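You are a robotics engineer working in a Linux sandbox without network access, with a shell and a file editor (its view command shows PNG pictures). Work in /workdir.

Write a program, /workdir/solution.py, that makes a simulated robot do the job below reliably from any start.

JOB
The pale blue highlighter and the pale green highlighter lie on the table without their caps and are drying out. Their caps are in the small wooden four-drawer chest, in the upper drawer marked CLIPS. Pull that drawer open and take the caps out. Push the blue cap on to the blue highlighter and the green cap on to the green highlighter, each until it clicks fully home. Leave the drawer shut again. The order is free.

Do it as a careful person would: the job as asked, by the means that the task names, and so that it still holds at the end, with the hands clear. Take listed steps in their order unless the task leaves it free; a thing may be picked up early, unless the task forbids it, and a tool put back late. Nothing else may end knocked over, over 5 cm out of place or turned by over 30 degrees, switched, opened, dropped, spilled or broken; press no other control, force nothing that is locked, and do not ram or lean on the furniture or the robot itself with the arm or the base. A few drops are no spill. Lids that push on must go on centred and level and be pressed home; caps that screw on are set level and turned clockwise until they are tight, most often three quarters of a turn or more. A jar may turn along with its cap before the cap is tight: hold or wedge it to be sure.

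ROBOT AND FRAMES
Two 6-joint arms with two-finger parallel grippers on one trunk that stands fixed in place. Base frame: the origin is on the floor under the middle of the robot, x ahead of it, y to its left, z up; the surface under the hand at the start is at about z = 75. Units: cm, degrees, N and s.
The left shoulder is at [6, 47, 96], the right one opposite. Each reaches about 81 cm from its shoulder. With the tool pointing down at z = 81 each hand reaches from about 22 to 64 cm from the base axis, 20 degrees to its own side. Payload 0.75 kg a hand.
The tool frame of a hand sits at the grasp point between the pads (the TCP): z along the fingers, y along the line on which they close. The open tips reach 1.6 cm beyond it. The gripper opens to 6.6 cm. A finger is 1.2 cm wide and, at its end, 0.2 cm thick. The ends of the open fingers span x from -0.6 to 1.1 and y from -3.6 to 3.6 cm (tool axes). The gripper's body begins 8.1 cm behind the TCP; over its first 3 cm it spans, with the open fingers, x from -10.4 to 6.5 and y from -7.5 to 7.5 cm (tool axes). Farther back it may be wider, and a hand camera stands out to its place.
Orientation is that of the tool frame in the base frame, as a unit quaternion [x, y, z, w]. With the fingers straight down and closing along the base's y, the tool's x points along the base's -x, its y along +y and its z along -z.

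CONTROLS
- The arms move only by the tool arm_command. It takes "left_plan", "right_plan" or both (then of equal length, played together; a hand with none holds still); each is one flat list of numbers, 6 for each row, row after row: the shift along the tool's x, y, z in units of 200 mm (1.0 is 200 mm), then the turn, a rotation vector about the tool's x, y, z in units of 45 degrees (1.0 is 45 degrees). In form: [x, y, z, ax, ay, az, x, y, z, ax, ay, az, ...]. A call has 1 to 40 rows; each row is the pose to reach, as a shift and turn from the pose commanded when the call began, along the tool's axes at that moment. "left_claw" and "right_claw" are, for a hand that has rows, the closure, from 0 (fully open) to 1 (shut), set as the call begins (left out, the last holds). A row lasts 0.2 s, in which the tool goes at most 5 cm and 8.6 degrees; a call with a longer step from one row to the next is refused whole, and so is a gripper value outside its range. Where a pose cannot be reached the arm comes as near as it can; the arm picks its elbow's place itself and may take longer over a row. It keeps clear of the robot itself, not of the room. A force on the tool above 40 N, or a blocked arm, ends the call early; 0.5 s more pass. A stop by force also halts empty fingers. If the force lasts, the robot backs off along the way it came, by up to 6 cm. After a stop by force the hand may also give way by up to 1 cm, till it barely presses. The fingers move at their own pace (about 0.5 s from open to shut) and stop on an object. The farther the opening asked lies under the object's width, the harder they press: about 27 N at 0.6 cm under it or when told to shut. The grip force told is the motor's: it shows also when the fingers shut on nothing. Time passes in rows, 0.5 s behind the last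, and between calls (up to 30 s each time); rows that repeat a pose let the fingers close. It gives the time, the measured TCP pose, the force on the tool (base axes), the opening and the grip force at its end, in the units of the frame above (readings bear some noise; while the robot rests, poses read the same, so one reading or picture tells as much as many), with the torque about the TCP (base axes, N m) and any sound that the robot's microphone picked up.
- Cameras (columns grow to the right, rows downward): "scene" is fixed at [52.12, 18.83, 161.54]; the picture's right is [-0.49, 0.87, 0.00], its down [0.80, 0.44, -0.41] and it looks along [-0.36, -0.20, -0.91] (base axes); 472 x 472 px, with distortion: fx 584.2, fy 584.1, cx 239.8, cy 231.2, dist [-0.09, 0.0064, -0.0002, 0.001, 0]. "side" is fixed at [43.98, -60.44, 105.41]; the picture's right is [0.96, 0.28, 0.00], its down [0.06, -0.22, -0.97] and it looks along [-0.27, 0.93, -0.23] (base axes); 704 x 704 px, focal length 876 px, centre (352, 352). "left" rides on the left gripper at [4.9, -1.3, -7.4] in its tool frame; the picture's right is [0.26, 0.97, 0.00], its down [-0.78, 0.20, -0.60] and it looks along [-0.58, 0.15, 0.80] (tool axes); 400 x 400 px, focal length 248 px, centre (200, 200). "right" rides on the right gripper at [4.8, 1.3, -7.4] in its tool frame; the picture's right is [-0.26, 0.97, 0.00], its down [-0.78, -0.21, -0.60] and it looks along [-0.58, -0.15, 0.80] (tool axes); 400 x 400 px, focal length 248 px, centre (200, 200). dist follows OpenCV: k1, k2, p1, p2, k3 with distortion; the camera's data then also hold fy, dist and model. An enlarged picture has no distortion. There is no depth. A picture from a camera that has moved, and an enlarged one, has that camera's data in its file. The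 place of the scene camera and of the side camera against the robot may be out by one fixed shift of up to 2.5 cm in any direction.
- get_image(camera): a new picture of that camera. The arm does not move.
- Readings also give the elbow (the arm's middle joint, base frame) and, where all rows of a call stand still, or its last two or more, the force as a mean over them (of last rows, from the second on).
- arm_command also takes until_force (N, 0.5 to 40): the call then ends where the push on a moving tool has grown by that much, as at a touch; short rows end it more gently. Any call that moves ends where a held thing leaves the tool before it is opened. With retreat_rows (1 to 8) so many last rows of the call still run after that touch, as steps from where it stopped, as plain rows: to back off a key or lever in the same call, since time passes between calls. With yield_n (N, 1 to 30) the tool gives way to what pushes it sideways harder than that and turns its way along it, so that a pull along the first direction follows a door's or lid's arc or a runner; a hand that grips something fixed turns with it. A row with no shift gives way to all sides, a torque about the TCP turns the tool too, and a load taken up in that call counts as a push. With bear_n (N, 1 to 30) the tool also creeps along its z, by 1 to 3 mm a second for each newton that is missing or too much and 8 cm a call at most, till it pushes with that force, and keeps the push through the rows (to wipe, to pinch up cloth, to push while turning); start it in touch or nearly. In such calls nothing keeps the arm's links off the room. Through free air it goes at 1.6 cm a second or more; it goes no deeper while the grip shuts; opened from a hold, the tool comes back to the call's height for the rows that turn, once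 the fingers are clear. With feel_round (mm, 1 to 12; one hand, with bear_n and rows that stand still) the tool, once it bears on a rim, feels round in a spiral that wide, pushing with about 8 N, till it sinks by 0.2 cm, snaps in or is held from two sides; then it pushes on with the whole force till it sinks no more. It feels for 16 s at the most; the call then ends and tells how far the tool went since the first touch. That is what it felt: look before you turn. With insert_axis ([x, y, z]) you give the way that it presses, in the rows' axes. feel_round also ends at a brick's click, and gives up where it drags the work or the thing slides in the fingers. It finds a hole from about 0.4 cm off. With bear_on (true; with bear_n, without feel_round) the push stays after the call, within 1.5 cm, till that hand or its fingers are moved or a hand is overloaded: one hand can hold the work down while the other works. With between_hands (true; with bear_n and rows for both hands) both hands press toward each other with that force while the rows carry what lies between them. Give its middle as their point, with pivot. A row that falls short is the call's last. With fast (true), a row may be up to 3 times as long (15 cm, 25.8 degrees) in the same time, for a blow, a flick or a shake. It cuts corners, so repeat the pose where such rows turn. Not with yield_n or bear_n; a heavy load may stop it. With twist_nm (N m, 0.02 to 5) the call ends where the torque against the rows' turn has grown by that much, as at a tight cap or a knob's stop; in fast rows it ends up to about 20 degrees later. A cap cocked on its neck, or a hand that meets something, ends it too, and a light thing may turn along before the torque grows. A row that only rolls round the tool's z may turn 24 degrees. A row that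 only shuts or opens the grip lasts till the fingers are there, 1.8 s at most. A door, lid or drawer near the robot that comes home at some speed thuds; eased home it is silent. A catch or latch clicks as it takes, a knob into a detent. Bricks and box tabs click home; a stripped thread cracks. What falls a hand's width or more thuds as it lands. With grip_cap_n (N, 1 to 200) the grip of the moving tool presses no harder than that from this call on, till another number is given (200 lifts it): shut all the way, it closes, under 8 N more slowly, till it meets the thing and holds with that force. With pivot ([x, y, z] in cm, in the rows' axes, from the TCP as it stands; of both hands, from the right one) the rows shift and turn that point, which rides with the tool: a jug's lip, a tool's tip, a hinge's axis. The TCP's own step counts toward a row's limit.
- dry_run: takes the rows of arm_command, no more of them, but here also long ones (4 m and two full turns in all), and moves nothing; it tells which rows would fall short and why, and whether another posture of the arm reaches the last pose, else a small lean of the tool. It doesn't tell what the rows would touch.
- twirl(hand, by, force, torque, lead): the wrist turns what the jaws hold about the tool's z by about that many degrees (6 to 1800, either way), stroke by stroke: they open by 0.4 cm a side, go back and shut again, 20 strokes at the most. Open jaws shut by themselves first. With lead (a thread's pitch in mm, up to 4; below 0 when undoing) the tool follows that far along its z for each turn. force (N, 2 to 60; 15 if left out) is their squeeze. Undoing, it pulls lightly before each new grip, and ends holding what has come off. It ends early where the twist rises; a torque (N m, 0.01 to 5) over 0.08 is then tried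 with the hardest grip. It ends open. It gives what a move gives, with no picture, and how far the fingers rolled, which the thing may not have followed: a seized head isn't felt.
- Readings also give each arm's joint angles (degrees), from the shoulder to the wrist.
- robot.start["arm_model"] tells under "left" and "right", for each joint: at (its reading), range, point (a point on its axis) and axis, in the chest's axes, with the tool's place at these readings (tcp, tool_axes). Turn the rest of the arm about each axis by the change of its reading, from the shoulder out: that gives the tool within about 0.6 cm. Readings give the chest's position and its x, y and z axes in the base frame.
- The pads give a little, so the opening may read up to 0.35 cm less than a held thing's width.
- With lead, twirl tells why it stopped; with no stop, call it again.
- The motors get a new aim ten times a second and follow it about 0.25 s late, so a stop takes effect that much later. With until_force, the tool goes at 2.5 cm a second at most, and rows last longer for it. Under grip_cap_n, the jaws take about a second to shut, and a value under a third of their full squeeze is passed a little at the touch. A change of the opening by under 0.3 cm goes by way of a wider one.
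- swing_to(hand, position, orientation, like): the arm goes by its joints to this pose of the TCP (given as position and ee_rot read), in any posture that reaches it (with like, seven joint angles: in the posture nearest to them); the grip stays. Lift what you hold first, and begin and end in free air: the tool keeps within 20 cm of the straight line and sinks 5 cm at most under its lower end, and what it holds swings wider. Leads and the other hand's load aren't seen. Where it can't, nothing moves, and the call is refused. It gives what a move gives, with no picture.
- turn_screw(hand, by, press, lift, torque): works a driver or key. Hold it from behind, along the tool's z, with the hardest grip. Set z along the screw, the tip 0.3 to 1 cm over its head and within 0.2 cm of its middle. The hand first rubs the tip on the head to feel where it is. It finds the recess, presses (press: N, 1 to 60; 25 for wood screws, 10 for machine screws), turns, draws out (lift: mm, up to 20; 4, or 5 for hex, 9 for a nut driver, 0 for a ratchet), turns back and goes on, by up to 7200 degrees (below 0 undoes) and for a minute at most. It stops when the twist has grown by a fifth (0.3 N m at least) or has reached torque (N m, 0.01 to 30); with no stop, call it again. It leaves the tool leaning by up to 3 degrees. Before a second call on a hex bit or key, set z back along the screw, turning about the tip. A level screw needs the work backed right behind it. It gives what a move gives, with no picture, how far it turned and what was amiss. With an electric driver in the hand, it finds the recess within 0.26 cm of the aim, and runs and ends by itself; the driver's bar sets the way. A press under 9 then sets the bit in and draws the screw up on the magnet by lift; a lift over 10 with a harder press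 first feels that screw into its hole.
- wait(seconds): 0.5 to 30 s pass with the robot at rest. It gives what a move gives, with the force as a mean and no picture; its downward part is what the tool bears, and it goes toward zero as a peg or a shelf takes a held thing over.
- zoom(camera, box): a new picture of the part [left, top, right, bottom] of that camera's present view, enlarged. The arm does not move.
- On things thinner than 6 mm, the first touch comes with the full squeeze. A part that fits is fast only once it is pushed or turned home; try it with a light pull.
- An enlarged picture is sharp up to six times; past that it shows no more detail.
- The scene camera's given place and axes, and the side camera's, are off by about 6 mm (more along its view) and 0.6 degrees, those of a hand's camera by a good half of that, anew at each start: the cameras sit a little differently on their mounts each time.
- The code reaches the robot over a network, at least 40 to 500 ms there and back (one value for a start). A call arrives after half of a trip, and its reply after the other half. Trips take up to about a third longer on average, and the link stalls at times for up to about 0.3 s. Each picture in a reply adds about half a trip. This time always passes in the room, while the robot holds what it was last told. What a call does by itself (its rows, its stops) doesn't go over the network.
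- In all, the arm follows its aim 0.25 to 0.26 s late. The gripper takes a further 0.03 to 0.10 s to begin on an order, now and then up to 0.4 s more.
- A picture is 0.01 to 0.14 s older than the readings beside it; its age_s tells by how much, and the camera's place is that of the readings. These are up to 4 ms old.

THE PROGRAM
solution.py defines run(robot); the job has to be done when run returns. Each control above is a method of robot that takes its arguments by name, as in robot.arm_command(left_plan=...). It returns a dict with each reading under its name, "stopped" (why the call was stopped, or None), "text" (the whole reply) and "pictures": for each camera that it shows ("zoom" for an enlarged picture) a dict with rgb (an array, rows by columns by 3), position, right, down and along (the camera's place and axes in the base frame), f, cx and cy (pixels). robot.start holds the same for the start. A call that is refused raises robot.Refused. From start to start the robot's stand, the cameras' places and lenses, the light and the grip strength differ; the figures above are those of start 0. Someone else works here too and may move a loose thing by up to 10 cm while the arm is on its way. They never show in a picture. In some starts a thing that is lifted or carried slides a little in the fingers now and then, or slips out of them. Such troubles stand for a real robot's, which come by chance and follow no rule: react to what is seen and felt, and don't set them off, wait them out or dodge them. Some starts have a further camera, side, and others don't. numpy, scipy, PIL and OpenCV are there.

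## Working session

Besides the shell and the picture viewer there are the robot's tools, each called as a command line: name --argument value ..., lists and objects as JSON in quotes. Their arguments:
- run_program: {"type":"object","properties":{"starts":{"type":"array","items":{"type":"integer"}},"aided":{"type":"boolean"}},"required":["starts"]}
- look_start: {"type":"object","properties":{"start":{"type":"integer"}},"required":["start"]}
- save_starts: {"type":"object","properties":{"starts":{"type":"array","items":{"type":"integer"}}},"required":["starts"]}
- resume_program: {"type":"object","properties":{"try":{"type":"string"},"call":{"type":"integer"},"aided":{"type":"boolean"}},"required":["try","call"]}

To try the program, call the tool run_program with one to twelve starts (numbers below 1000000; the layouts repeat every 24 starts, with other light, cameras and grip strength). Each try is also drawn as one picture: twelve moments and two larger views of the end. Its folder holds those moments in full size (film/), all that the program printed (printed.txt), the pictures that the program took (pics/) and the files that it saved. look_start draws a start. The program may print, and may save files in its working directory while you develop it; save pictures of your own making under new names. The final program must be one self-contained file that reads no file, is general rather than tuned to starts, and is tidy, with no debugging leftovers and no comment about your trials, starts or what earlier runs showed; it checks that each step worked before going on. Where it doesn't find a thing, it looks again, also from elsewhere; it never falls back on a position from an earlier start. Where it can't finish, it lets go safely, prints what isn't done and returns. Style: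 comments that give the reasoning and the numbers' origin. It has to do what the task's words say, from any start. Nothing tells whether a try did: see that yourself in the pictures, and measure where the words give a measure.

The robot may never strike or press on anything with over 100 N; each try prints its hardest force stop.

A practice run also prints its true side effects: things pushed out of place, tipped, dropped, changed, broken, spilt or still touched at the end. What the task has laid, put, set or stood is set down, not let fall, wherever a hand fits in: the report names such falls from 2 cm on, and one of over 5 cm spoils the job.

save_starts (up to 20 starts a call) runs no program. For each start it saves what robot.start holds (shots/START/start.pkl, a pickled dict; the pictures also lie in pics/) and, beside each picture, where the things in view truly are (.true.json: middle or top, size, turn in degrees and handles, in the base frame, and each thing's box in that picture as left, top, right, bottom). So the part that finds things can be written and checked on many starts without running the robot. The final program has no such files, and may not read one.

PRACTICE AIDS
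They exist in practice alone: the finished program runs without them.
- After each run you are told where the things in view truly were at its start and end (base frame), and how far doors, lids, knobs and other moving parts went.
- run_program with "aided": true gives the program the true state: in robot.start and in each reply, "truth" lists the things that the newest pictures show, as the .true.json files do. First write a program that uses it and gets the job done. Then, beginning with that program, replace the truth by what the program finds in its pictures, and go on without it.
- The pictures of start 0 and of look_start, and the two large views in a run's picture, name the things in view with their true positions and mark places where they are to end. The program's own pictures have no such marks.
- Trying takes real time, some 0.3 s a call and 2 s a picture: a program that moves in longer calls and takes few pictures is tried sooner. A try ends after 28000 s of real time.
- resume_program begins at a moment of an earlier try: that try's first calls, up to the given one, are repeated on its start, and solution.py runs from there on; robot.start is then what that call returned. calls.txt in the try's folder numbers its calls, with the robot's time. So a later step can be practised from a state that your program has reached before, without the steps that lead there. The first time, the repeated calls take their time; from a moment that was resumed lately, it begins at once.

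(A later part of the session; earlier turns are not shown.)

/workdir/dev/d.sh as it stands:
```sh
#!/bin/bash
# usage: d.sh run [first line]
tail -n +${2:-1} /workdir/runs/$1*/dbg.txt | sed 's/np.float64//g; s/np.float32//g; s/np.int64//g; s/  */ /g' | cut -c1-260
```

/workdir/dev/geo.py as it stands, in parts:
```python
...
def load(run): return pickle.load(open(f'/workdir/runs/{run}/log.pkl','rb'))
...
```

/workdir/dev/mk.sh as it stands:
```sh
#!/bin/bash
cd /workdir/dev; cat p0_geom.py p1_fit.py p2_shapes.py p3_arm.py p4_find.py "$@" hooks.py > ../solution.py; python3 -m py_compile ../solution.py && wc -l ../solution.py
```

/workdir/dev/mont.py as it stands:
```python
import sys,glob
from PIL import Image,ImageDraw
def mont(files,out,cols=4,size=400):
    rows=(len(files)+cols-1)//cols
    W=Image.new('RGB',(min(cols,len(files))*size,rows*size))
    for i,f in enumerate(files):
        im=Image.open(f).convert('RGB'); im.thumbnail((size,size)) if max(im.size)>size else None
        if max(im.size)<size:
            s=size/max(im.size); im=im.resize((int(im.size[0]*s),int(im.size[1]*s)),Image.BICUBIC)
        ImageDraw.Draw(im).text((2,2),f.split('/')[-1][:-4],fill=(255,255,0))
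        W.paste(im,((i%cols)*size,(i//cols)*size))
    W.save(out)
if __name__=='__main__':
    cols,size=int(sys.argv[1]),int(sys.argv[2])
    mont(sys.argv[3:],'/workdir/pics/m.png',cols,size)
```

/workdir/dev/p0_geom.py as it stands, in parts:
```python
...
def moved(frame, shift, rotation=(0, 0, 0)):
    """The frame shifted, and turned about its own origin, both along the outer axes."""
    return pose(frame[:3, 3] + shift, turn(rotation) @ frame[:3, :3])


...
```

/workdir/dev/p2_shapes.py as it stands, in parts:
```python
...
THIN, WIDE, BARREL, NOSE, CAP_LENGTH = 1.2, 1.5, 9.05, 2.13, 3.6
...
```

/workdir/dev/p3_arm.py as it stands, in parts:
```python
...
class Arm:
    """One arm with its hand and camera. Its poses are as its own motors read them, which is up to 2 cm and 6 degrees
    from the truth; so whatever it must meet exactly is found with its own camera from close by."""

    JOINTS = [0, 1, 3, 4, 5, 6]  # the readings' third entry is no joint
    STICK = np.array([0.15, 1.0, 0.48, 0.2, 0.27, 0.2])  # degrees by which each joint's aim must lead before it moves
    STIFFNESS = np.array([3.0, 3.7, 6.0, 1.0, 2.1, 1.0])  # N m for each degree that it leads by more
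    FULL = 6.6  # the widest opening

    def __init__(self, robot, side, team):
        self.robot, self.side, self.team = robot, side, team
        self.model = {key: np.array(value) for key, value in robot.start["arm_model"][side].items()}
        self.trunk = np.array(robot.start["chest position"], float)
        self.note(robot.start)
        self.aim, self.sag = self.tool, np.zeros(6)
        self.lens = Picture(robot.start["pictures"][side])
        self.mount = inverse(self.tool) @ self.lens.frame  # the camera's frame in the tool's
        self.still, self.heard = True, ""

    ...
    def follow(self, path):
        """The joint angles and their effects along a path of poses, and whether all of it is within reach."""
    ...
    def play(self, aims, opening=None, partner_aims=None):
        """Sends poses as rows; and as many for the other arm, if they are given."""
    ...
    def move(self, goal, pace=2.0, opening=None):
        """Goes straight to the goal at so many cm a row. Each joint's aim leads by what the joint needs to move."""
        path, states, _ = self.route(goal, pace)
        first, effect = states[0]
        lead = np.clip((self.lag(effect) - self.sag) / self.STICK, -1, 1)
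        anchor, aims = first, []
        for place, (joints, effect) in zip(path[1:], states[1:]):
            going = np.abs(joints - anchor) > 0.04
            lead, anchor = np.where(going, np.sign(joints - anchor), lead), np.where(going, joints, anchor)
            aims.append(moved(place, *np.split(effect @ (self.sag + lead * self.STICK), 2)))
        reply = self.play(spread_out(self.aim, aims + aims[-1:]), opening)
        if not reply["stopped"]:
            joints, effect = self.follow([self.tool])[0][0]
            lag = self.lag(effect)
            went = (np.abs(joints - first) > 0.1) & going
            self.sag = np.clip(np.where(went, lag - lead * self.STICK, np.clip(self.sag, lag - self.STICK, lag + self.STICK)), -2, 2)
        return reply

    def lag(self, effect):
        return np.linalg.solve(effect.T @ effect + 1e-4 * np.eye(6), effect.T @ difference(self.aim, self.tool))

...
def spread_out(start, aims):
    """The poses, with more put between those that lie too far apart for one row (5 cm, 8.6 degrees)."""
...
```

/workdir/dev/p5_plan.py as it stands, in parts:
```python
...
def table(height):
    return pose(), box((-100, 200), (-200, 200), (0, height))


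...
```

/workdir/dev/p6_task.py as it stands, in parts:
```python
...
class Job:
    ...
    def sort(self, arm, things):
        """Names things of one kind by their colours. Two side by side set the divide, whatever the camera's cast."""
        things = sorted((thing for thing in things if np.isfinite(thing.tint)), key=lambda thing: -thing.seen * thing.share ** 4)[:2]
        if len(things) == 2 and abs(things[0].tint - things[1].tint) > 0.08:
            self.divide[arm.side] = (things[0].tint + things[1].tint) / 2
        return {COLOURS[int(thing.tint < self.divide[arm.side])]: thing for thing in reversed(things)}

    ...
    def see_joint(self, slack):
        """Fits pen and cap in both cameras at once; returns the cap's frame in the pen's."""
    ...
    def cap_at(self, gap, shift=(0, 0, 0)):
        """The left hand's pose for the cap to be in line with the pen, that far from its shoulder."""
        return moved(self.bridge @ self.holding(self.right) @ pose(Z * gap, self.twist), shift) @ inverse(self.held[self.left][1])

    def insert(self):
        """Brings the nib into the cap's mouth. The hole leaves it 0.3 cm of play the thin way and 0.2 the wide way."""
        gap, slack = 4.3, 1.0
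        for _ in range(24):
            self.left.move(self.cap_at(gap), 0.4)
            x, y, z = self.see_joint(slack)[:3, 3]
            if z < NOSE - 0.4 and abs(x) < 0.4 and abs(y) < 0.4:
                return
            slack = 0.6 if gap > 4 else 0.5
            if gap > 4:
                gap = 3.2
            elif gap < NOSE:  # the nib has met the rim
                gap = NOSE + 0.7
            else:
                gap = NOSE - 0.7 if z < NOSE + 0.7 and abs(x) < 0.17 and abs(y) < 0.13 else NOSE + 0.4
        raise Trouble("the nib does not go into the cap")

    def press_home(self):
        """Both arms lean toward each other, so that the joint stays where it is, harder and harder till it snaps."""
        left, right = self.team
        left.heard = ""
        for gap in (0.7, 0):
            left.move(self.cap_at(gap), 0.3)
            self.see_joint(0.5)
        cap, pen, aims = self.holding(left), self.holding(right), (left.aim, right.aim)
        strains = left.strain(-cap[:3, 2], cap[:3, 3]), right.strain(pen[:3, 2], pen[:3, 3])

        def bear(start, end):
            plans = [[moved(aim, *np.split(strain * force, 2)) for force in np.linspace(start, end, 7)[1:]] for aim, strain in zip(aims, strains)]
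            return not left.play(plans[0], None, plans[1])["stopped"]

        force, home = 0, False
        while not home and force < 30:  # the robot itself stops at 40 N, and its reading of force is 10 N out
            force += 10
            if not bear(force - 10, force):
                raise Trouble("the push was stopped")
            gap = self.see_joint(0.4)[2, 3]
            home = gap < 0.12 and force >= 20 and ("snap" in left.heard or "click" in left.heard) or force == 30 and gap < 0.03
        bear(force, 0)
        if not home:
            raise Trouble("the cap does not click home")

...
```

```bash
cd /workdir/dev && python3 - <<'EOF'
s=open('p3_arm.py').read()
s=s.replace("""    STICK = np.array([0.15, 1.0, 0.48, 0.2, 0.27, 0.2])  # degrees by which each joint's aim must lead before it moves
""","""    # Degrees by which each joint's aim must lead before it turns down or up. Friction and weight set them, so they
    # change with the posture and are learnt anew from every move; these are their means over the table.
    LEADS = np.array([[-0.17, -1.5, -0.35, -0.1, -0.45, -0.25], [0.13, 0.6, 0.48, 0.3, -0.1, 0.1]])
""")
s=s.replace("self.aim, self.sag = self.tool, np.zeros(6)","self.aim, self.leads = self.tool, self.LEADS.copy()")
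a=s.index("        lead = np.clip((self.lag(effect) - self.sag)"); b=s.index("    def lag(self")
s=s[:a]+"""        lead, anchor, way, aims = np.clip(self.lag(effect), *self.leads), first, np.zeros(6), []
        for place, (joints, effect) in zip(path[1:], states[1:]):
            going = np.abs(joints - anchor) > 0.04
            way, anchor = np.where(going, np.sign(joints - anchor), way), np.where(going, joints, anchor)
            lead = np.select([way < 0, way > 0], self.leads, lead)
            aims.append(moved(place, *np.split(effect @ lead, 2)))
        reply = self.play(spread_out(self.aim, aims + aims[-1:]), opening)
        if not reply["stopped"]:
            joints, effect = self.follow([self.tool])[0][0]
            lag = self.lag(effect)
            # A joint that went shows its lead; one that stayed shows only that its lead is greater.
            shown = (np.abs(joints - first) > 0.1) & going | (way * (lag - lead) > 0)
            self.leads += 0.7 * (lag - self.leads) * (shown & np.array([way < 0, way > 0]))
            self.leads = np.sort(np.clip(self.leads, self.LEADS - 1, self.LEADS + 1), axis=0)
        return reply

"""+s[b:]
open('p3_arm.py','w').write(s)
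s=open('p6_task.py').read()
s=s.replace("""            self.left.move(self.cap_at(gap), 0.4)
            x, y, z = self.see_joint(slack)[:3, 3]
""","""            for step in (NOSE + 0.1, NOSE - 0.2, gap) if gap < NOSE else (gap,):
                self.left.move(self.cap_at(step), 0.4)
            x, y, z = self.see_joint(slack)[:3, 3]
""")
s=s.replace("""or force == 30 and gap < 0.03""","""or force == 30 and gap < -0.05""")
open('p6_task.py','w').write(s)
EOF
./mk.sh p5_plan.py p6_task.py
```

```text
1329 ../solution.py
```

run_program --starts '[2,0,1]' --aided true

```text
start 2: the program ran to its end; ended at 389 s after 263 calls; force stops 0; side effects: none; picture: runs/019_start2/film.png
truly, at the start (base frame, cm): clips drawer middle [49.7, 10.7, 85.0], slid to 0.03 (shut 0.0, open 11.0); highlighter middle [38.0, -9.3, 75.6], turned -90.0 degrees; highlighter middle [48.0, -9.3, 75.6], turned -90.0 degrees; dial middle [51.0, 22.2, 94.8], turned to 0.0 degrees (shut 0.0, open 355.0); timer middle [51.0, 22.2, 91.7], turned -90.0 degrees; trinket dish middle [51.0, 11.8, 91.2], turned -90.0 degrees; tapes drawer middle [49.7, 22.9, 85.0], slid to 0.04 (shut 0.0, open 11.0); desk chest middle [51.0, 16.7, 82.5], turned -90.0 degrees; erasers drawer middle [49.8, 22.8, 77.8], slid to 0.0 (shut 0.0, open 11.0); badges drawer middle [49.8, 10.6, 77.8], slid to 0.0 (shut 0.0, open 11.0); zebra bookmark middle [63.3, -12.1, 76.5], turned -90.0 degrees; wrapped craft mat middle [63.1, -23.9, 75.1], turned -91.0 degrees; bird bookmark middle [65.2, -6.5, 76.5], turned -90.0 degrees; glitter pen middle [66.8, -19.2, 75.6], turned 180.0 degrees; wrapped notebook middle [67.4, -10.1, 75.8], turned -90.0 degrees; bear sticky note pack middle [62.6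, -33.0, 75.2], turned -90.0 degrees
truly, at the end (base frame, cm): clips drawer middle [49.9, 10.5, 85.0], slid to 0.0 (shut 0.0, open 11.0); highlighter middle [38.2, -9.0, 75.6], turned -1.0 degrees; highlighter middle [48.0, -9.3, 75.6], turned 0.0 degrees; highlighter cap middle [48.0, -3.9, 75.6], turned 1.0 degrees; trinket dish middle [51.1, 11.7, 91.2], turned -89.0 degrees; highlighter cap middle [38.2, -3.7, 75.6], turned -1.0 degrees; timer middle [50.9, 22.2, 91.7], turned -89.0 degrees; dial middle [50.9, 22.2, 94.8], turned to 0.0 degrees (shut 0.0, open 355.0); desk chest middle [51.0, 16.7, 82.5], turned -89.0 degrees; zebra bookmark middle [63.3, -12.1, 76.5], turned -90.0 degrees; tapes drawer middle [49.7, 22.7, 85.0], slid to 0.03 (shut 0.0, open 11.0); badges drawer middle [49.9, 10.5, 77.8], slid to 0.0 (shut 0.0, open 11.0); bird bookmark middle [65.2, -6.5, 76.5], turned -90.0 degrees; wrapped notebook middle [67.4, -10.1, 75.8], turned -90.0 degrees; erasers drawer middle [49.8, 22.7, 77.8], slid to 0.0 (shut 0.0, open 11.0); glitter pen middle [66.8, -19.2, 75.6], turned 180.0 degrees
truly, parts that move: clips drawer slides from 0 (shut) to 110 (open) mm: 0.3 at the start, -0 to 110 on the way, 0 at the end; dial turns from 0 (shut) to 355 (open) degrees: 0 at the start, 0 to 0 on the way, 0 at the end; tapes drawer slides from 0 (shut) to 110 (open) mm: 0.4 at the start, 0.3 to 0.4 on the way, 0.3 at the end; erasers drawer slides from 0 (shut) to 110 (open) mm: 0 at the start, 0 to 0 on the way, 0 at the end; badges drawer slides from 0 (shut) to 110 (open) mm: 0 at the start, 0 to 0 on the way, 0 at the end

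start 0: the program ran to its end; ended at 280 s after 229 calls; force stops 0; side effects: highlighter blue/cap tipped; highlighter green/cap is still touched; picture: runs/019_start0/film.png
truly, at the start (base frame, cm): clips drawer middle [44.7, 15.7, 85.0], slid to 0.03 (shut 0.0, open 11.0); highlighter middle [33.0, -4.3, 75.6], turned -90.0 degrees; highlighter middle [43.0, -4.3, 75.6], turned -90.0 degrees; dial middle [46.0, 27.2, 94.8], turned to 0.0 degrees (shut 0.0, open 355.0); timer middle [46.0, 27.2, 91.7], turned -90.0 degrees; trinket dish middle [46.0, 16.8, 91.2], turned -90.0 degrees; tapes drawer middle [44.7, 27.9, 85.0], slid to 0.04 (shut 0.0, open 11.0); desk chest middle [46.0, 21.7, 82.5], turned -90.0 degrees; erasers drawer middle [44.8, 27.8, 77.8], slid to 0.0 (shut 0.0, open 11.0); badges drawer middle [44.8, 15.6, 77.8], slid to 0.0 (shut 0.0, open 11.0); zebra bookmark middle [58.3, -7.1, 76.5], turned -90.0 degrees; wrapped craft mat middle [58.1, -18.9, 75.1], turned -91.0 degrees; bird bookmark middle [60.2, -1.5, 76.5], turned -90.0 degrees; glitter pen middle [61.8, -14.2, 75.6], turned 180.0 degrees; wrapped notebook middle [62.4, -5.1, 75.8], turned -90.0 degrees; bear sticky note pack middle [57.6, -28.0, 75.2], turned -90.0 degrees
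truly, at the end (base frame, cm): clips drawer middle [35.7, 14.4, 85.0], slid to 10.24 (shut 0.0, open 11.0); highlighter middle [33.0, -4.1, 75.6], turned -89.0 degrees; highlighter middle [42.9, -4.2, 75.6], turned 90.0 degrees; highlighter cap middle [38.0, 11.2, 93.3], turned -85.0 degrees; trinket dish middle [46.9, 16.4, 91.2], turned -86.0 degrees; highlighter cap middle [32.9, 1.4, 75.6], turned -89.0 degrees; zebra bookmark middle [58.3, -7.1, 76.5], turned -90.0 degrees; dial middle [46.1, 26.8, 94.8], turned to 0.0 degrees (shut 0.0, open 355.0); bird bookmark middle [60.2, -1.5, 76.5], turned -90.0 degrees; timer middle [46.1, 26.8, 91.7], turned -86.0 degrees; badges drawer middle [45.9, 15.2, 77.8], slid to 0.0 (shut 0.0, open 11.0); desk chest middle [46.6, 21.4, 82.5], turned -86.0 degrees; wrapped notebook middle [62.4, -5.1, 75.8], turned -90.0 degrees; tapes drawer middle [44.8, 27.4, 85.0], slid to 0.08 (shut 0.0, open 11.0); wrapped craft mat middle [58.1, -18.9, 75.1], turned -91.0 degrees; glitter pen middle [61.8, -14.2, 75.6], turned 180.0 degrees
truly, parts that move: clips drawer slides from 0 (shut) to 110 (open) mm: 0.3 at the start, 0.2 to 110 on the way, 102.4 at the end; dial turns from 0 (shut) to 355 (open) degrees: 0 at the start, 0 to 0 on the way, 0 at the end; tapes drawer slides from 0 (shut) to 110 (open) mm: 0.4 at the start, 0.4 to 0.8 on the way, 0.8 at the end; erasers drawer slides from 0 (shut) to 110 (open) mm: 0 at the start, 0 to 0.2 on the way, 0.2 at the end; badges drawer slides from 0 (shut) to 110 (open) mm: 0 at the start, 0 to 0 on the way, 0 at the end
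Trying again, since it slipped out of the right hand.

start 1: the program ran to its end; ended at 92 s after 87 calls; force stops 0; side effects: none; picture: runs/019_start1/film.png
truly, at the start (base frame, cm): clips drawer middle [39.8, 10.6, 85.0], slid to 0.03 (shut 0.0, open 11.0); highlighter middle [28.0, -9.4, 75.6], turned -90.0 degrees; highlighter middle [38.0, -9.4, 75.6], turned -90.0 degrees; dial middle [41.0, 22.2, 94.8], turned to 0.0 degrees (shut 0.0, open 355.0); timer middle [41.0, 22.2, 91.7], turned -90.0 degrees; tapes drawer middle [39.8, 22.8, 85.0], slid to 0.04 (shut 0.0, open 11.0); trinket dish middle [41.0, 11.7, 91.2], turned -90.0 degrees; desk chest middle [41.0, 16.7, 82.5], turned -90.0 degrees; erasers drawer middle [39.8, 22.8, 77.8], slid to 0.0 (shut 0.0, open 11.0); badges drawer middle [39.8, 10.6, 77.8], slid to 0.0 (shut 0.0, open 11.0); tape dispenser middle [61.0, 16.5, 78.6], turned -4.0 degrees; zebra bookmark middle [53.3, -12.2, 76.5], turned -90.0 degrees; rubber stamp middle [50.0, 49.0, 78.9], turned -90.0 degrees; bird bookmark middle [55.2, -6.6, 76.5], turned -90.0 degrees; wrapped craft mat middle [53.1, -23.9, 75.1], turned -91.0 degrees; wrapped notebook middle [57.4, -10.1, 75.8], turned -90.0 degrees
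truly, at the end (base frame, cm): clips drawer middle [40.0, 10.9, 85.0], slid to 0.0 (shut 0.0, open 11.0); highlighter middle [28.0, -9.4, 75.6], turned -90.0 degrees; highlighter middle [38.0, -9.4, 75.6], turned -90.0 degrees; trinket dish middle [41.1, 12.0, 91.2], turned -91.0 degrees; dial middle [41.3, 22.4, 94.8], turned to 0.0 degrees (shut 0.0, open 355.0); timer middle [41.3, 22.4, 91.7], turned -91.0 degrees; desk chest middle [41.2, 16.9, 82.5], turned -91.0 degrees; tapes drawer middle [40.1, 23.1, 85.0], slid to 0.04 (shut 0.0, open 11.0); badges drawer middle [39.7, 10.9, 77.8], slid to 0.27 (shut 0.0, open 11.0); erasers drawer middle [40.2, 23.1, 77.8], slid to 0.0 (shut 0.0, open 11.0); zebra bookmark middle [53.3, -12.2, 76.5], turned -90.0 degrees; wrapped craft mat middle [53.1, -23.9, 75.1], turned -91.0 degrees; glitter pen middle [56.8, -19.2, 75.6], turned 180.0 degrees; bear sticky note pack middle [52.6, -33.0, 75.2], turned -90.0 degrees; bird bookmark middle [55.2, -6.6, 76.5], turned -90.0 degrees; pencil middle [59.2, -18.2, 75.4], turned -180.0 degrees
truly, parts that move: clips drawer slides from 0 (shut) to 110 (open) mm: 0.3 at the start, -0 to 0.3 on the way, 0 at the end; dial turns from 0 (shut) to 355 (open) degrees: 0 at the start, 0 to 0 on the way, 0 at the end; tapes drawer slides from 0 (shut) to 110 (open) mm: 0.4 at the start, 0.3 to 0.5 on the way, 0.4 at the end; erasers drawer slides from 0 (shut) to 110 (open) mm: 0 at the start, 0 to 0.1 on the way, 0 at the end; badges drawer slides from 0 (shut) to 110 (open) mm: 0 at the start, 0 to 2.7 on the way, 2.7 at the end
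Trying again, since the fingers missed the knob.
Trying again, since the fingers missed the knob.
Trying again, since the fingers missed the knob.
```

```bash
cd /workdir && dev/d.sh 019_start0 | grep -v "miss \|track" | cut -c1-220; echo; dev/d.sh 019_start1 | head -30
```

```text
[25 t=28] chest [36.69 23.44 73.45 -0.37 3.51 2.78] 0.0 [1. 1. 1. 0.96 1. ] 0.99
[27 t=28] CLIPS [0.75 0.51]
[31 t=34] chest [37.19 23.21 74.07 -0.73 3.16 3.65] 0.0 [1. 1. 1. 1. 0.96] 0.98
[34 t=37] chest [37.48 23.15 74.22 -0.86 2.95 3.96] 0.01 [1. 1. 1. 1. 0.94] 0.97
[37 t=40] chest [37.7 23.17 74.36 -0.95 2.99 4.04] 0.01 [1. 1. 0. 1. 0.94] 0.97
[40 t=42] chest [37.84 23.13 74.42 -0.94 2.75 4.1 ] 0.01 [1. 1. 0. 1. 0.96] 0.98
[44 t=51] slid [-10.9 -0.45 0.01 0.38 -0.45 0.92] 1.44
[48 t=56] chest [37.19 23.98 73.75 0.38 3.09 5.1 ] 11.05 [1. 0.6 0. 0. 1. 1. ] 0.86
[52 t=62] chest [36.4 22.24 74.04 -1.32 4.22 3.7 ] 11.05 [0.92 0. 0.85 1. 1. ] 0.92
[53 t=62] cap [ 7.57 -0.21 10.05] [0.07 0.02 1. ] 1.0 0.16
[53 t=62] cap [ 7.53 -4.14 10.13] [0.07 0.03 1. ] 0.9583333333333334 -0.1
[53 t=62] grip (0, 20, -13) 3.4 0.74
[73 t=83] shut 1.33
[78 t=92] table True [43.13 -5.08 75.99] [-0.03 1. -0.01] 1.0 53 -0.09
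[78 t=92] table True [33.37 -5.33 75.74] [-0.01 1. -0. ] 1.0 51 0.07
[78 t=92] grip (180, 60, 0) 3.4 1.15
[92 t=109] shut 1.37
[93 t=111] meet [-10. -31. 13. 0. 35. 5.]
[99 t=124] held [ 0.57 0.05 -1.63 -0.78 4.27 -1.59] [0.87] [201]
[100 t=124] held [-0.03 0.01 -0.07 0.96 1.72 0.73] [0.92] [284]
[101 t=124] greet [ 0.64 -1.88 -4.49 -5.55 1.47 -1.42] 0.7111111111111111 45 [0.47 0.03 0.81 0.39 1.27 3.23]
[105 t=136] joint [-0.59 -0.3 3.86 -0.55 1.05 0.77] [0.88 0.46 0.42 0.85] [283 28 218 180] s [0.07 0.57 0.93] [-0.08 0.02 -0.07 -0.05 -1.01 -1.45] TRUE [1.8 0.09 0.47] -89/53 80/57
[109 t=141] joint [ 0.11 0.12 3.11 -1.03 2.17 0.75] [0.86 0.53 0.42 0.8 ] [278 110 238 172] s [0.26 0.26 0.56] [ 0. 0.09 -0.06 1.26 -1.34 -0.45] TRUE [1.93 0.32 0.14] -89/53 79/57
[113 t=144] joint [ 1.34 0.14 1.27 -1.09 -1.59 -0.18] [0.88 0.52 0.44 0.77] [245 107 251 178] s [-0.08 0.44 0.48] [-0.16 -0.03 0.15 0.83 0.23 0.69] TRUE [ 2.77 0.31 -0.91] -89/53 79/53
[117 t=149] joint [ 0.54 0.06 1.85 0.05 -0.91 0.05] [0.87 0.39 0.47 0.86] [267 104 222 167] s [-0.04 0.16 0.48] [-0.05 -0.04 0.04 0.2 0.08 -0. ] TRUE [1.88 0.11 0.11] -89/53 79/54
[121 t=152] joint [ 0.51 0.1 2.25 0.93 -1.19 1.13] [0.88 0.44 0.44 0.92] [284 106 215 168] s [0.08 0.04 0.48] [-0.17 -0.04 -0.01 -0.62 0.37 -1.18] TRUE [1.53 0.01 0.85] -89/53 79/55
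[125 t=156] joint [ 0.32 -0.01 1.9 0.72 -1.1 0.2 ] [0.88 0.61 0.44 0.89] [280 135 221 170] s [0.16 0.32 0.48] [-0.05 -0.01 0.07 -0.67 0.25 -0.69] TRUE [ 0.89 -0.01 1.21] -89/53 76/56
[129 t=160] joint [ 0.71 0.06 1.83 1.88 1.55 -2.33] [0.87 0.57 0.82 0.84] [277 108 234 170] s [0.12 0.24 0.48] [-0.06 -0.04 0.15 -1.83 -1.46 1.58] TRUE [ 0.92 -0.02 1.79] -89/53 76/57
[133 t=164] joint [-0.25 -0.07 2.49 -0.34 1.84 -5.3 ] [0.9 0.86 0.94 0.87] [288 88 209 166] s [-0.12 0.16 0.2 ] [ 0. 0. -0.04 0.57 -0.74 3.61] TRUE [-0.12 -0.2 2.69] -89/53 79/56
[137 t=167] joint [ 0.67 -0.14 2.14 -0.16 0.87 -0.14] [0.89 0.85 0.9 0.86] [259 94 244 167] s [ 0. -0.04 0.04] [ 0.01 -0. 0.01 0.05 -0.76 0.4 ] TRUE [ 0.62 -0.56 2.26] -89/53 89/54
[141 t=171] joint [-0.25 -0.01 2.57 -0.85 0.09 -0.82] [0.86 0.93 0.9 0.86] [285 96 202 161] s [-0.12 0.04 0.12] [ 0.05 -0.01 -0.08 0.28 -0.04 0.82] TRUE [-0.27 -0.46 2.7 ] -89/53 89/53
[145 t=174] joint [ 0.04 0.09 2.51 0.38 -0.01 0.09] [0.87 0.89 0.91 0.85] [279 83 231 163] s [ 0.04 -0.04 0. ] [-0.01 0.02 0.01 -0.2 0.31 0.18] TRUE [ 0.03 -0.38 2.61] -89/53 90/53
[151 t=180] joint [ 0.02 0.03 1.39 -0.35 0.94 0.03] [0.85 0.83 0.92 0.88] [241 112 220 152] s [ 0.04 0.04 -0.04] [ 0.02 0.02 -0.02 0.32 -0.36 0.09] TRUE [-0.03 -0.41 1.52] -88/53 89/53
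[155 t=184] joint [-0.04 -0.09 0.65 -0.37 1.04 -0.1 ] [0.81 0.87 0.82 0.95] [225 119 195 146] s [0. 0. 0.04] [ 0.03 0. -0. 0.21 -0.3 0.25] TRUE [-0.08 -0.49 0.8 ] -88/53 89/53
[159 t=188] joint [ 0.01 -0.02 0.05 0.11 -0.49 -0.35] [0.91 0.9 0.83 0.92] [161 125 166 154] s [0. 0. 0.] [ 0.06 0.02 0.07 -0.48 0.28 0.01] TRUE [-0.02 -0.33 0.17] -89/53 89/52
[160 t=191] SOUND heard snap
[163 t=192] joint [ 0.03 0.01 -0.08 -0.1 0.22 -0.67] [0.9 0.85 0.78 0.82] [147 127 139 171] s [ 0. -0.08 0.04] [ 0.02 -0.01 0.01 0. -0.39 -0.29] TRUE [ 0.06 -0.38 0.1 ] -88/53 89/52
[167 t=196] joint [ 0.35 0.06 0.12 0.12 1.48 -0.89] [0.84 0.8 0.62 0.9 ] [148 129 188 160] s [ 0.08 -0.28 0.16] [ 0.13 0.04 0.09 -0.33 -0.17 -0.12] TRUE [ 0.03 -0.37 0.1 ] -88/53 89/53
[171 t=200] joint [ 0.31 0.05 -0.56 -0.3 3.18 -1.59] [0.77 0.49 0.75 0.63] [118 146 135 167] s [ 0. -0.16 -0.16] [ 0.03 0.01 -0.01 0.26 -0.43 0.19] TRUE [ 0.03 -0.37 0.1 ] -88/53 89/53
[172 t=203] SOUND heard pop
[180 t=219] held [ 0.01 0.01 -0.04 1.06 -0.7 0.53] [0.68] [382]
[182 t=225] put [ 0.03 0.05 0.09 0.1 -0.1 0.15]
[188 t=233] chest [36.91 21.14 73.05 -6.89 6.09 3.3 ] 11.05 [0.75 0. 1. 0.64 1. ] 0.79
[189 t=233] cap [ 7.28 -3.91 10.21] [0.06 0.05 1. ] 0.9583333333333334 -0.11
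[189 t=233] grip (0, 20, 0) 3.4 0.09
[209 t=254] shut 1.29
[214 t=261] table False [33.27 -4.39 75.64] [-0.03 1. -0. ] 1.0 63 0.11
[214 t=261] table True [43.1 -5.13 75.98] [-0.03 1. -0.01] 1.0 51 -0.08
[214 t=261] grip (180, 60, 0) 3.4 1.14
[228 t=279] shut 1.37
[229 t=280] TROUBLE it slipped out of the right hand [[33.0, -4.1, 75.6, 90], [42.9, -4.2, 75.6, 90], [38.0, 11.2, 93.3, 7], [32.9, 1.4, 75.6, 90]]

[25 t=26] chest [31.98 19. 72.77 -0.72 3.7 4.32] 0.0 [1. 0.93 0.7 0.87 0.94] 0.91
[27 t=26] CLIPS [0.73 0.49]
[31 t=32] chest [32.7 18.28 73.37 -1.53 3.49 5.25] 0.0 [0.97 1. 1. 0.97 1. ] 0.99
[34 t=35] chest [32.94 18.08 73.51 -1.72 3.38 5.52] 0.01 [0.94 1. 1. 1. 0.93] 0.96
[37 t=38] chest [33.18 18.08 73.64 -1.67 3.26 5.77] 0.01 [0.87 1. 1. 1. 0.95] 0.94
[40 t=40] chest [33.31 18.06 73.71 -1.75 3.13 5.95] 0.01 [0.89 1. 0. 1. 0.95] 0.95
[47 t=50] TROUBLE the fingers missed the knob [[28.0, -9.4, 75.6, 90], [38.0, -9.4, 75.6, 90]]
[51 t=53] chest [32.63 18.08 73.43 -1.69 3.68 4.99] 0.01 [0.98 0.97 1. 0.94 0.89] 0.94
[54 t=56] chest [33.12 18.16 73.56 -1.59 3.41 5.57] 0.01 [0.96 1. 1. 1. 0.92] 0.96
[57 t=59] chest [33.29 18.13 73.7 -1.55 3.08 5.87] 0.01 [0.94 0.96 1. 1. 0.92] 0.94
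[60 t=61] chest [33.47 18.12 73.75 -1.49 2.78 6.01] 0.0 [0.88 0.97 0. 0.84 0.93] 0.92
[67 t=71] TROUBLE the fingers missed the knob [[28.0, -9.4, 75.6, 90], [38.0, -9.4, 75.6, 90]]
[71 t=74] chest [32.74 18.34 73.43 -1.71 3.52 4.3 ] 0.0 [1. 0.44 1. 0.97 0.85] 0.85
[74 t=77] chest [33.13 18.42 73.54 -1.52 3.23 4.84] -0.0 [0.89 0.51 1. 0.97 0.86] 0.84
[77 t=80] chest [33.36 18.39 73.72 -1.41 2.91 5.18] -0.0 [0.97 0.48 1. 0.86 0.87] 0.82
[80 t=82] chest [33.51 18.32 73.73 -1.56 2.8 5.28] -0.01 [0.88 0.3 0. 0.94 0.9 ] 0.77
[87 t=92] TROUBLE the fingers missed the knob [[28.0, -9.4, 75.6, 90], [38.0, -9.4, 75.6, 90]]
```

View /workdir/runs/019_start0/film.png

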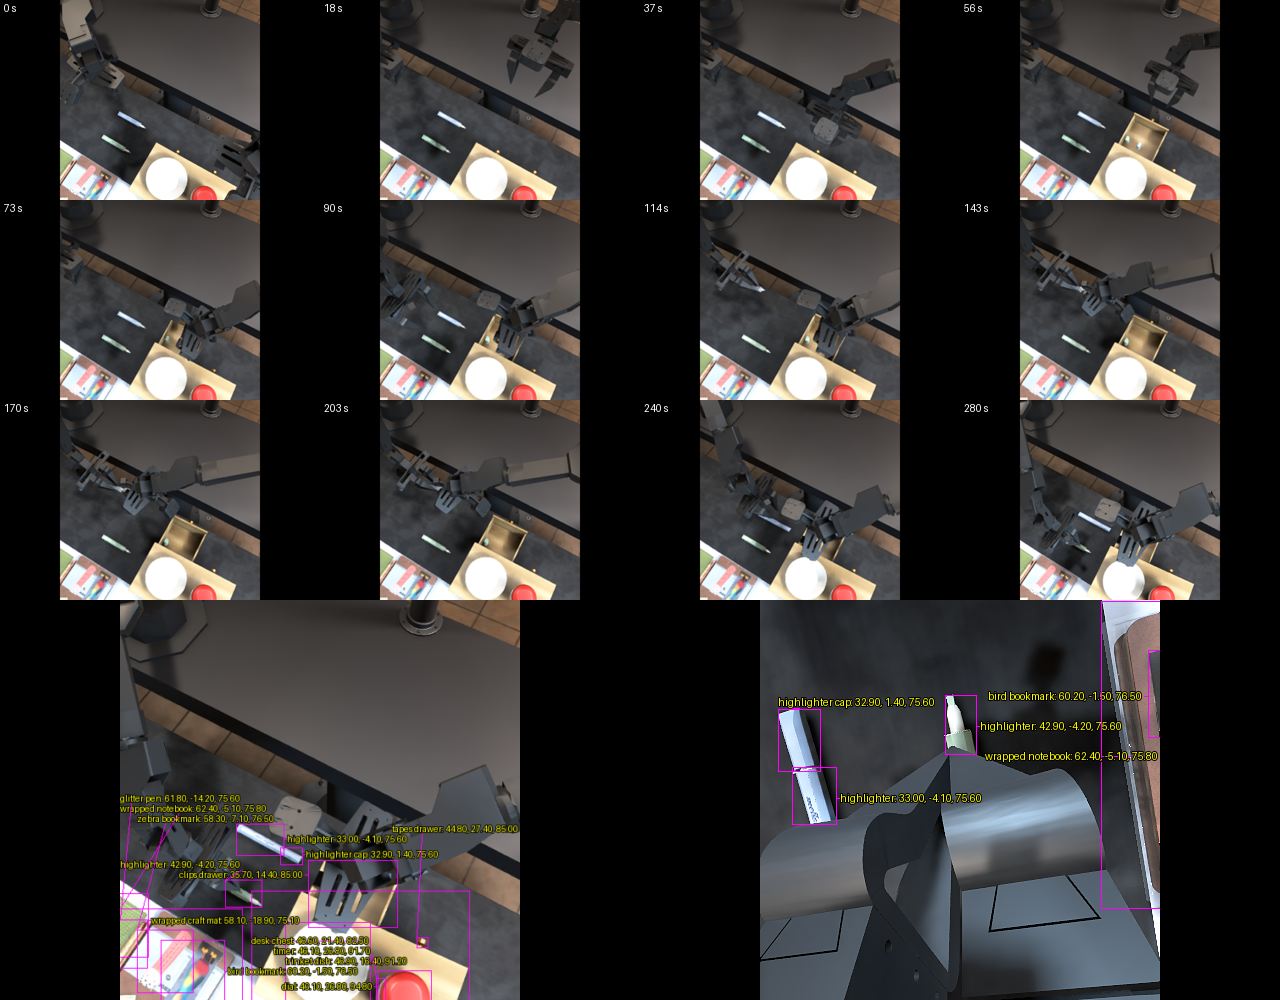

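```bash
cd /workdir && ls runs/019_start1/dbg runs/019_start1/film | head -50 | tr '\n' ' '; sed -n 38,48p runs/019_start1/calls.txt | cut -c1-200; python3 - <<'EOF'
import pickle,numpy as np
st,log=pickle.load(open('/workdir/runs/019_start1/log.pkl','rb'))
for i in range(36,47):
    k,a,r=log[i]
    if 'left_position' in r: print(i+1,k,a.get('left_claw'),r['left_position'],r['left_opening'],r['left_contact_force'],r['left_joint angles'])
EOF
python3 dev/mont.py 3 400 runs/019_start1/dbg/00[2-7]*
```

```text
runs/019_start1/dbg: 001_chest.jpg 002_chest.jpg 003_chest.jpg 004_chest.jpg 005_chest.jpg 006_chest.jpg 007_chest.jpg 008_chest.jpg 009_chest.jpg 010_chest.jpg 011_chest.jpg 012_chest.jpg 013_chest.jpg  runs/019_start1/film: 00_0s.png 01_11s.png 02_17s.png 03_30s.png 04_35s.png 05_46s.png 06_52s.png 07_63s.png 08_69s.png 09_80s.png 10_86s.png 11_92s.png 38 39.0 s arm_command
39 40.1 s wait
40 40.2 s get_image
41 41.3 s arm_command
42 42.3 s arm_command
43 43.3 s arm_command
44 44.3 s arm_command
45 46.1 s arm_command
46 47.9 s arm_command
47 49.7 s arm_command
48 50.8 s arm_command
38 arm_command None [32.68, 12.04, 85.46] 4.5 [-7.8, 7.9, 3.9] [63.4, 20.4, 0.0, 108.3, -35.3, 45.1, 93.6]
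39 wait None [32.68, 12.03, 85.46] 4.5 [-6.9, 6.5, 3.4] [63.4, 20.4, 0.0, 108.3, -35.3, 45.1, 93.7]
41 arm_command None [32.68, 12.15, 85.34] 4.5 [-9.6, 12.1, 2.0] [63.3, 20.6, 0.0, 108.2, -35.1, 45.5, 93.3]
42 arm_command None [32.72, 12.15, 85.38] 4.5 [-3.1, -3.4, -8.5] [63.3, 20.6, 0.0, 108.1, -35.0, 45.6, 93.7]
43 arm_command None [32.71, 12.05, 85.49] 4.5 [-6.1, 3.2, -8.9] [63.3, 20.5, 0.0, 107.8, -34.6, 45.8, 93.1]
44 arm_command None [32.73, 12.0, 85.51] 4.5 [-1.3, -12.3, -5.3] [63.3, 20.5, 0.0, 107.8, -34.6, 45.7, 93.1]
45 arm_command 1.0 [32.83, 12.03, 85.58] 1.2 [-0.3, -11.7, -0.8] [63.2, 20.4, 0.0, 107.9, -35.1, 45.5, 93.3]
46 arm_command 0.3181818181818181 [32.85, 12.02, 85.61] 4.5 [0.6, -11.1, -4.7] [63.2, 20.4, 0.0, 108.0, -35.2, 45.4, 93.3]
47 arm_command None [28.91, 11.99, 93.58] 4.5 [0.8, -0.6, -10.1] [68.6, 10.0, 0.0, 106.0, -30.2, 58.4, 89.8]
```

View /workdir/pics/m.png

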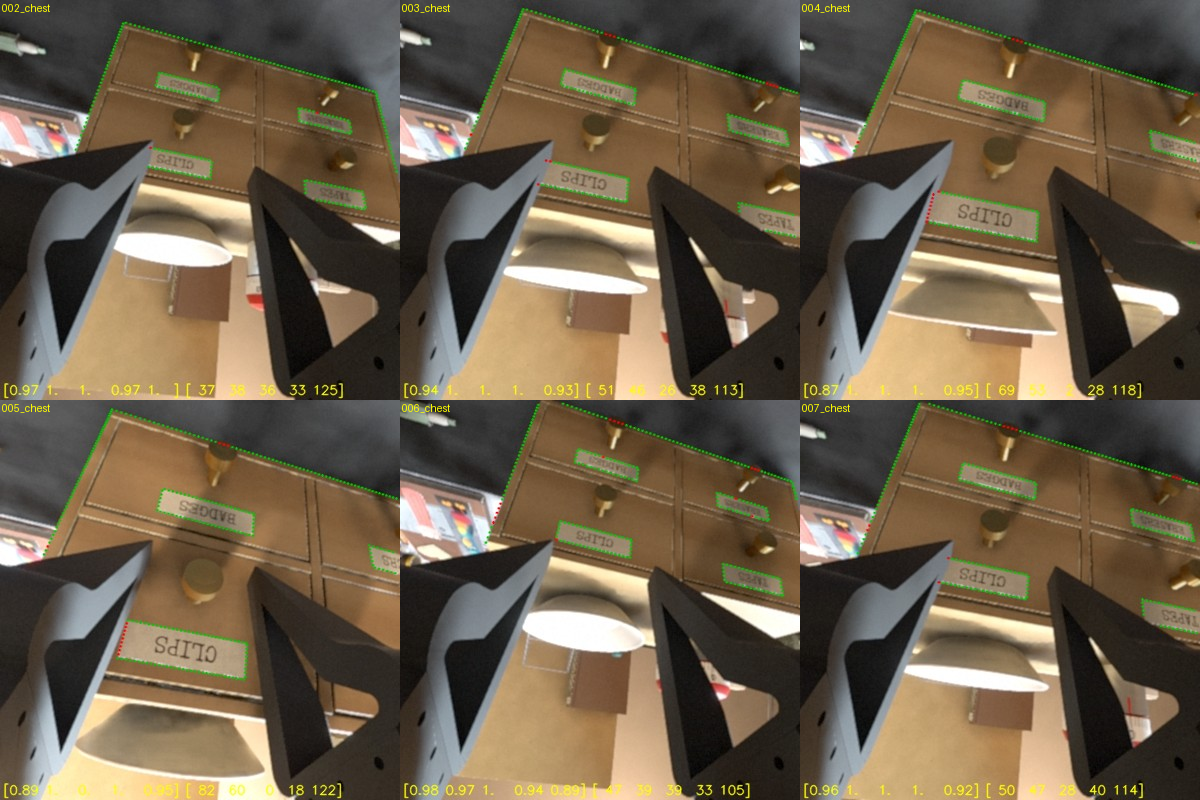

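```bash
cd /workdir && ls runs/019_start0/dbg | tr '\n' ' ' | cut -c1-700; dev/d.sh 019_start0 | sed -n 12,26p; python3 dev/mont.py 3 400 runs/019_start0/dbg/*_held.jpg runs/019_start0/dbg/*_greet.jpg $(ls runs/019_start0/dbg/*_chest.jpg | tail -2)
```

```text
001_chest.jpg 002_chest.jpg 003_chest.jpg 004_chest.jpg 005_chest.jpg 006_chest.jpg 007_chest.jpg 008_cap.jpg 009_cap.jpg 010_track.jpg 011_track.jpg 012_track.jpg 013_track.jpg 014_track.jpg 015_track.jpg 016_pen.jpg 017_pen.jpg 018_track.jpg 019_track.jpg 020_track.jpg 021_track.jpg 022_held.jpg 023_held.jpg 024_greet.jpg 025_joint.jpg 026_joint.jpg 027_joint.jpg 028_joint.jpg 029_joint.jpg 030_joint.jpg 031_joint.jpg 032_joint.jpg 033_joint.jpg 034_joint.jpg 035_joint.jpg 036_joint.jpg 037_joint.jpg 038_joint.jpg 039_joint.jpg 040_joint.jpg 041_joint.jpg 042_joint.jpg 043_joint.jpg 044_joint.jpg 045_joint.jpg 046_joint.jpg 047_joint.jpg 048_joint.jpg 049_joint.jpg 050_joint.jpg 051_joint.
[53 t=62] grip (0, 20, -13) 3.4 0.74
[57 t=68] track [34.53 15.61 84.77] 0.99 87
[57 t=68] miss [ 0.49 -0.31 -8.53 -0.59 0.01 -0.94]
[60 t=71] track [34.87 15.7 84.79] 0.99 101
[60 t=71] miss [ 0.14 0.04 -5.11 -0.21 0.23 -0.2 ]
[63 t=74] track [35.84 14.73 83.79] 0.69 111
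[63 t=74] miss [ 0.89 -1.07 -3.51 0.9 -0.24 0.62]
[66 t=77] track [35.87 15.21 84.42] 0.7 142
[66 t=77] miss [-0.13 0.58 0.55 -0.18 -0.37 1.52]
[69 t=79] track [35.89 15.11 84.3 ] 0.72 129
[69 t=79] miss [-0.15 -0.01 -0.18 0.25 0.59 0.14]
[72 t=81] track [35.93 15.07 83.56] 0.74 137
[72 t=81] miss [ 0.08 0.09 -0.63 -1.23 -0.79 -0.02]
[73 t=83] shut 1.33
[78 t=92] table True [43.13 -5.08 75.99] [-0.03 1. -0.01] 1.0 53 -0.09
```

View /workdir/pics/m.png

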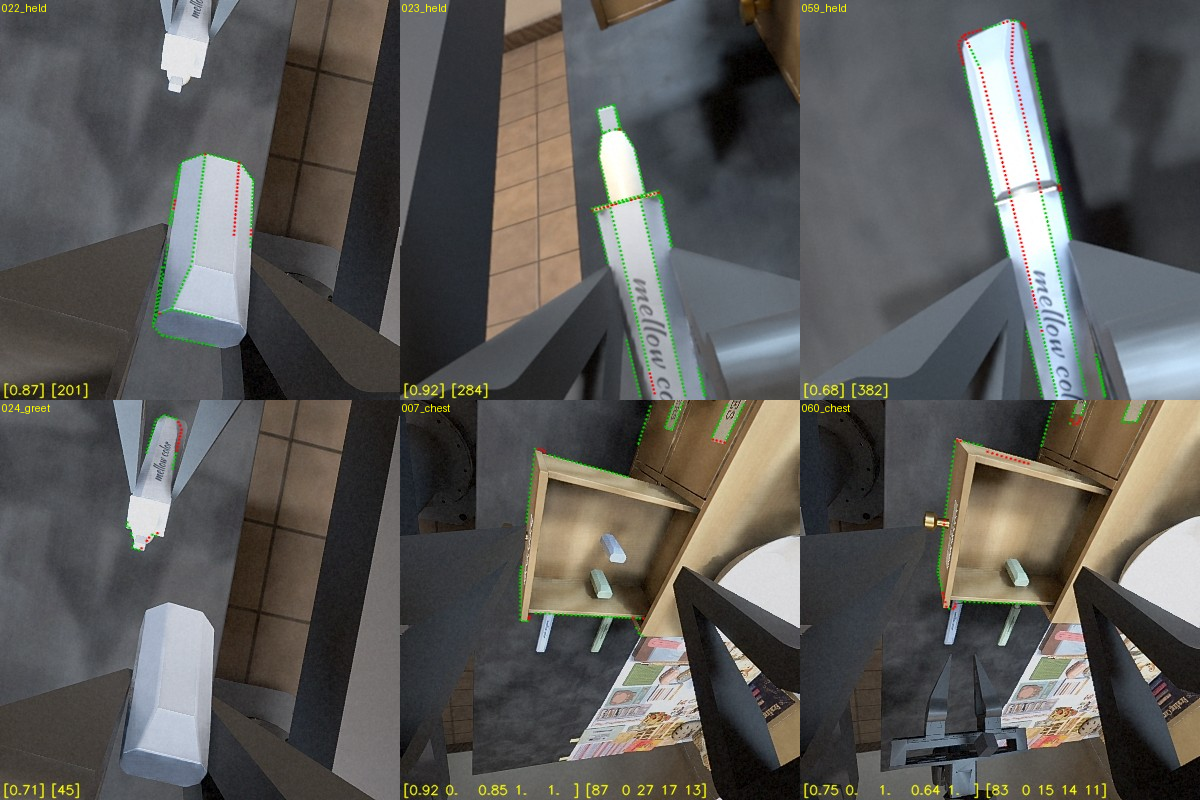

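```bash
cd /workdir && python3 dev/mont.py 4 320 runs/019_start0/dbg/01[0-3]_track.jpg runs/019_start0/dbg/06[2-5]_track.jpg; dev/d.sh 019_start0 | grep -A13 "189 t=233. grip" | cut -c1-100
```

```text
[189 t=233] grip (0, 20, 0) 3.4 0.09
[193 t=238] track [35.34 11.43 85.31] 0.96 80
[193 t=238] miss [ 0.58 -0.85 -8.3 -0.36 -0.3 -3.27]
[196 t=242] track [35.64 11.52 85.34] 0.98 92
[196 t=242] miss [ 0.26 0. -5.07 -0.06 -0.36 0.19]
[199 t=244] track [35.86 11.55 85.23] 0.97 119
[199 t=244] miss [ 0.2 -0. -2.62 0. -0.12 -1.36]
[202 t=247] track [36.36 11.49 85.2 ] 0.98 109
[202 t=247] miss [ 0.78 0.52 -1.41 1.13 0.72 1.52]
[205 t=250] track [36.91 11.1 85.19] 0.98 117
[205 t=250] miss [ 0.76 0.49 -1.42 1.98 1.27 0.86]
[208 t=252] track [37.32 10.93 85.19] 0.99 118
[208 t=252] miss [ 0.73 0.49 -1.44 1.1 0.54 0.96]
[209 t=254] shut 1.29
```

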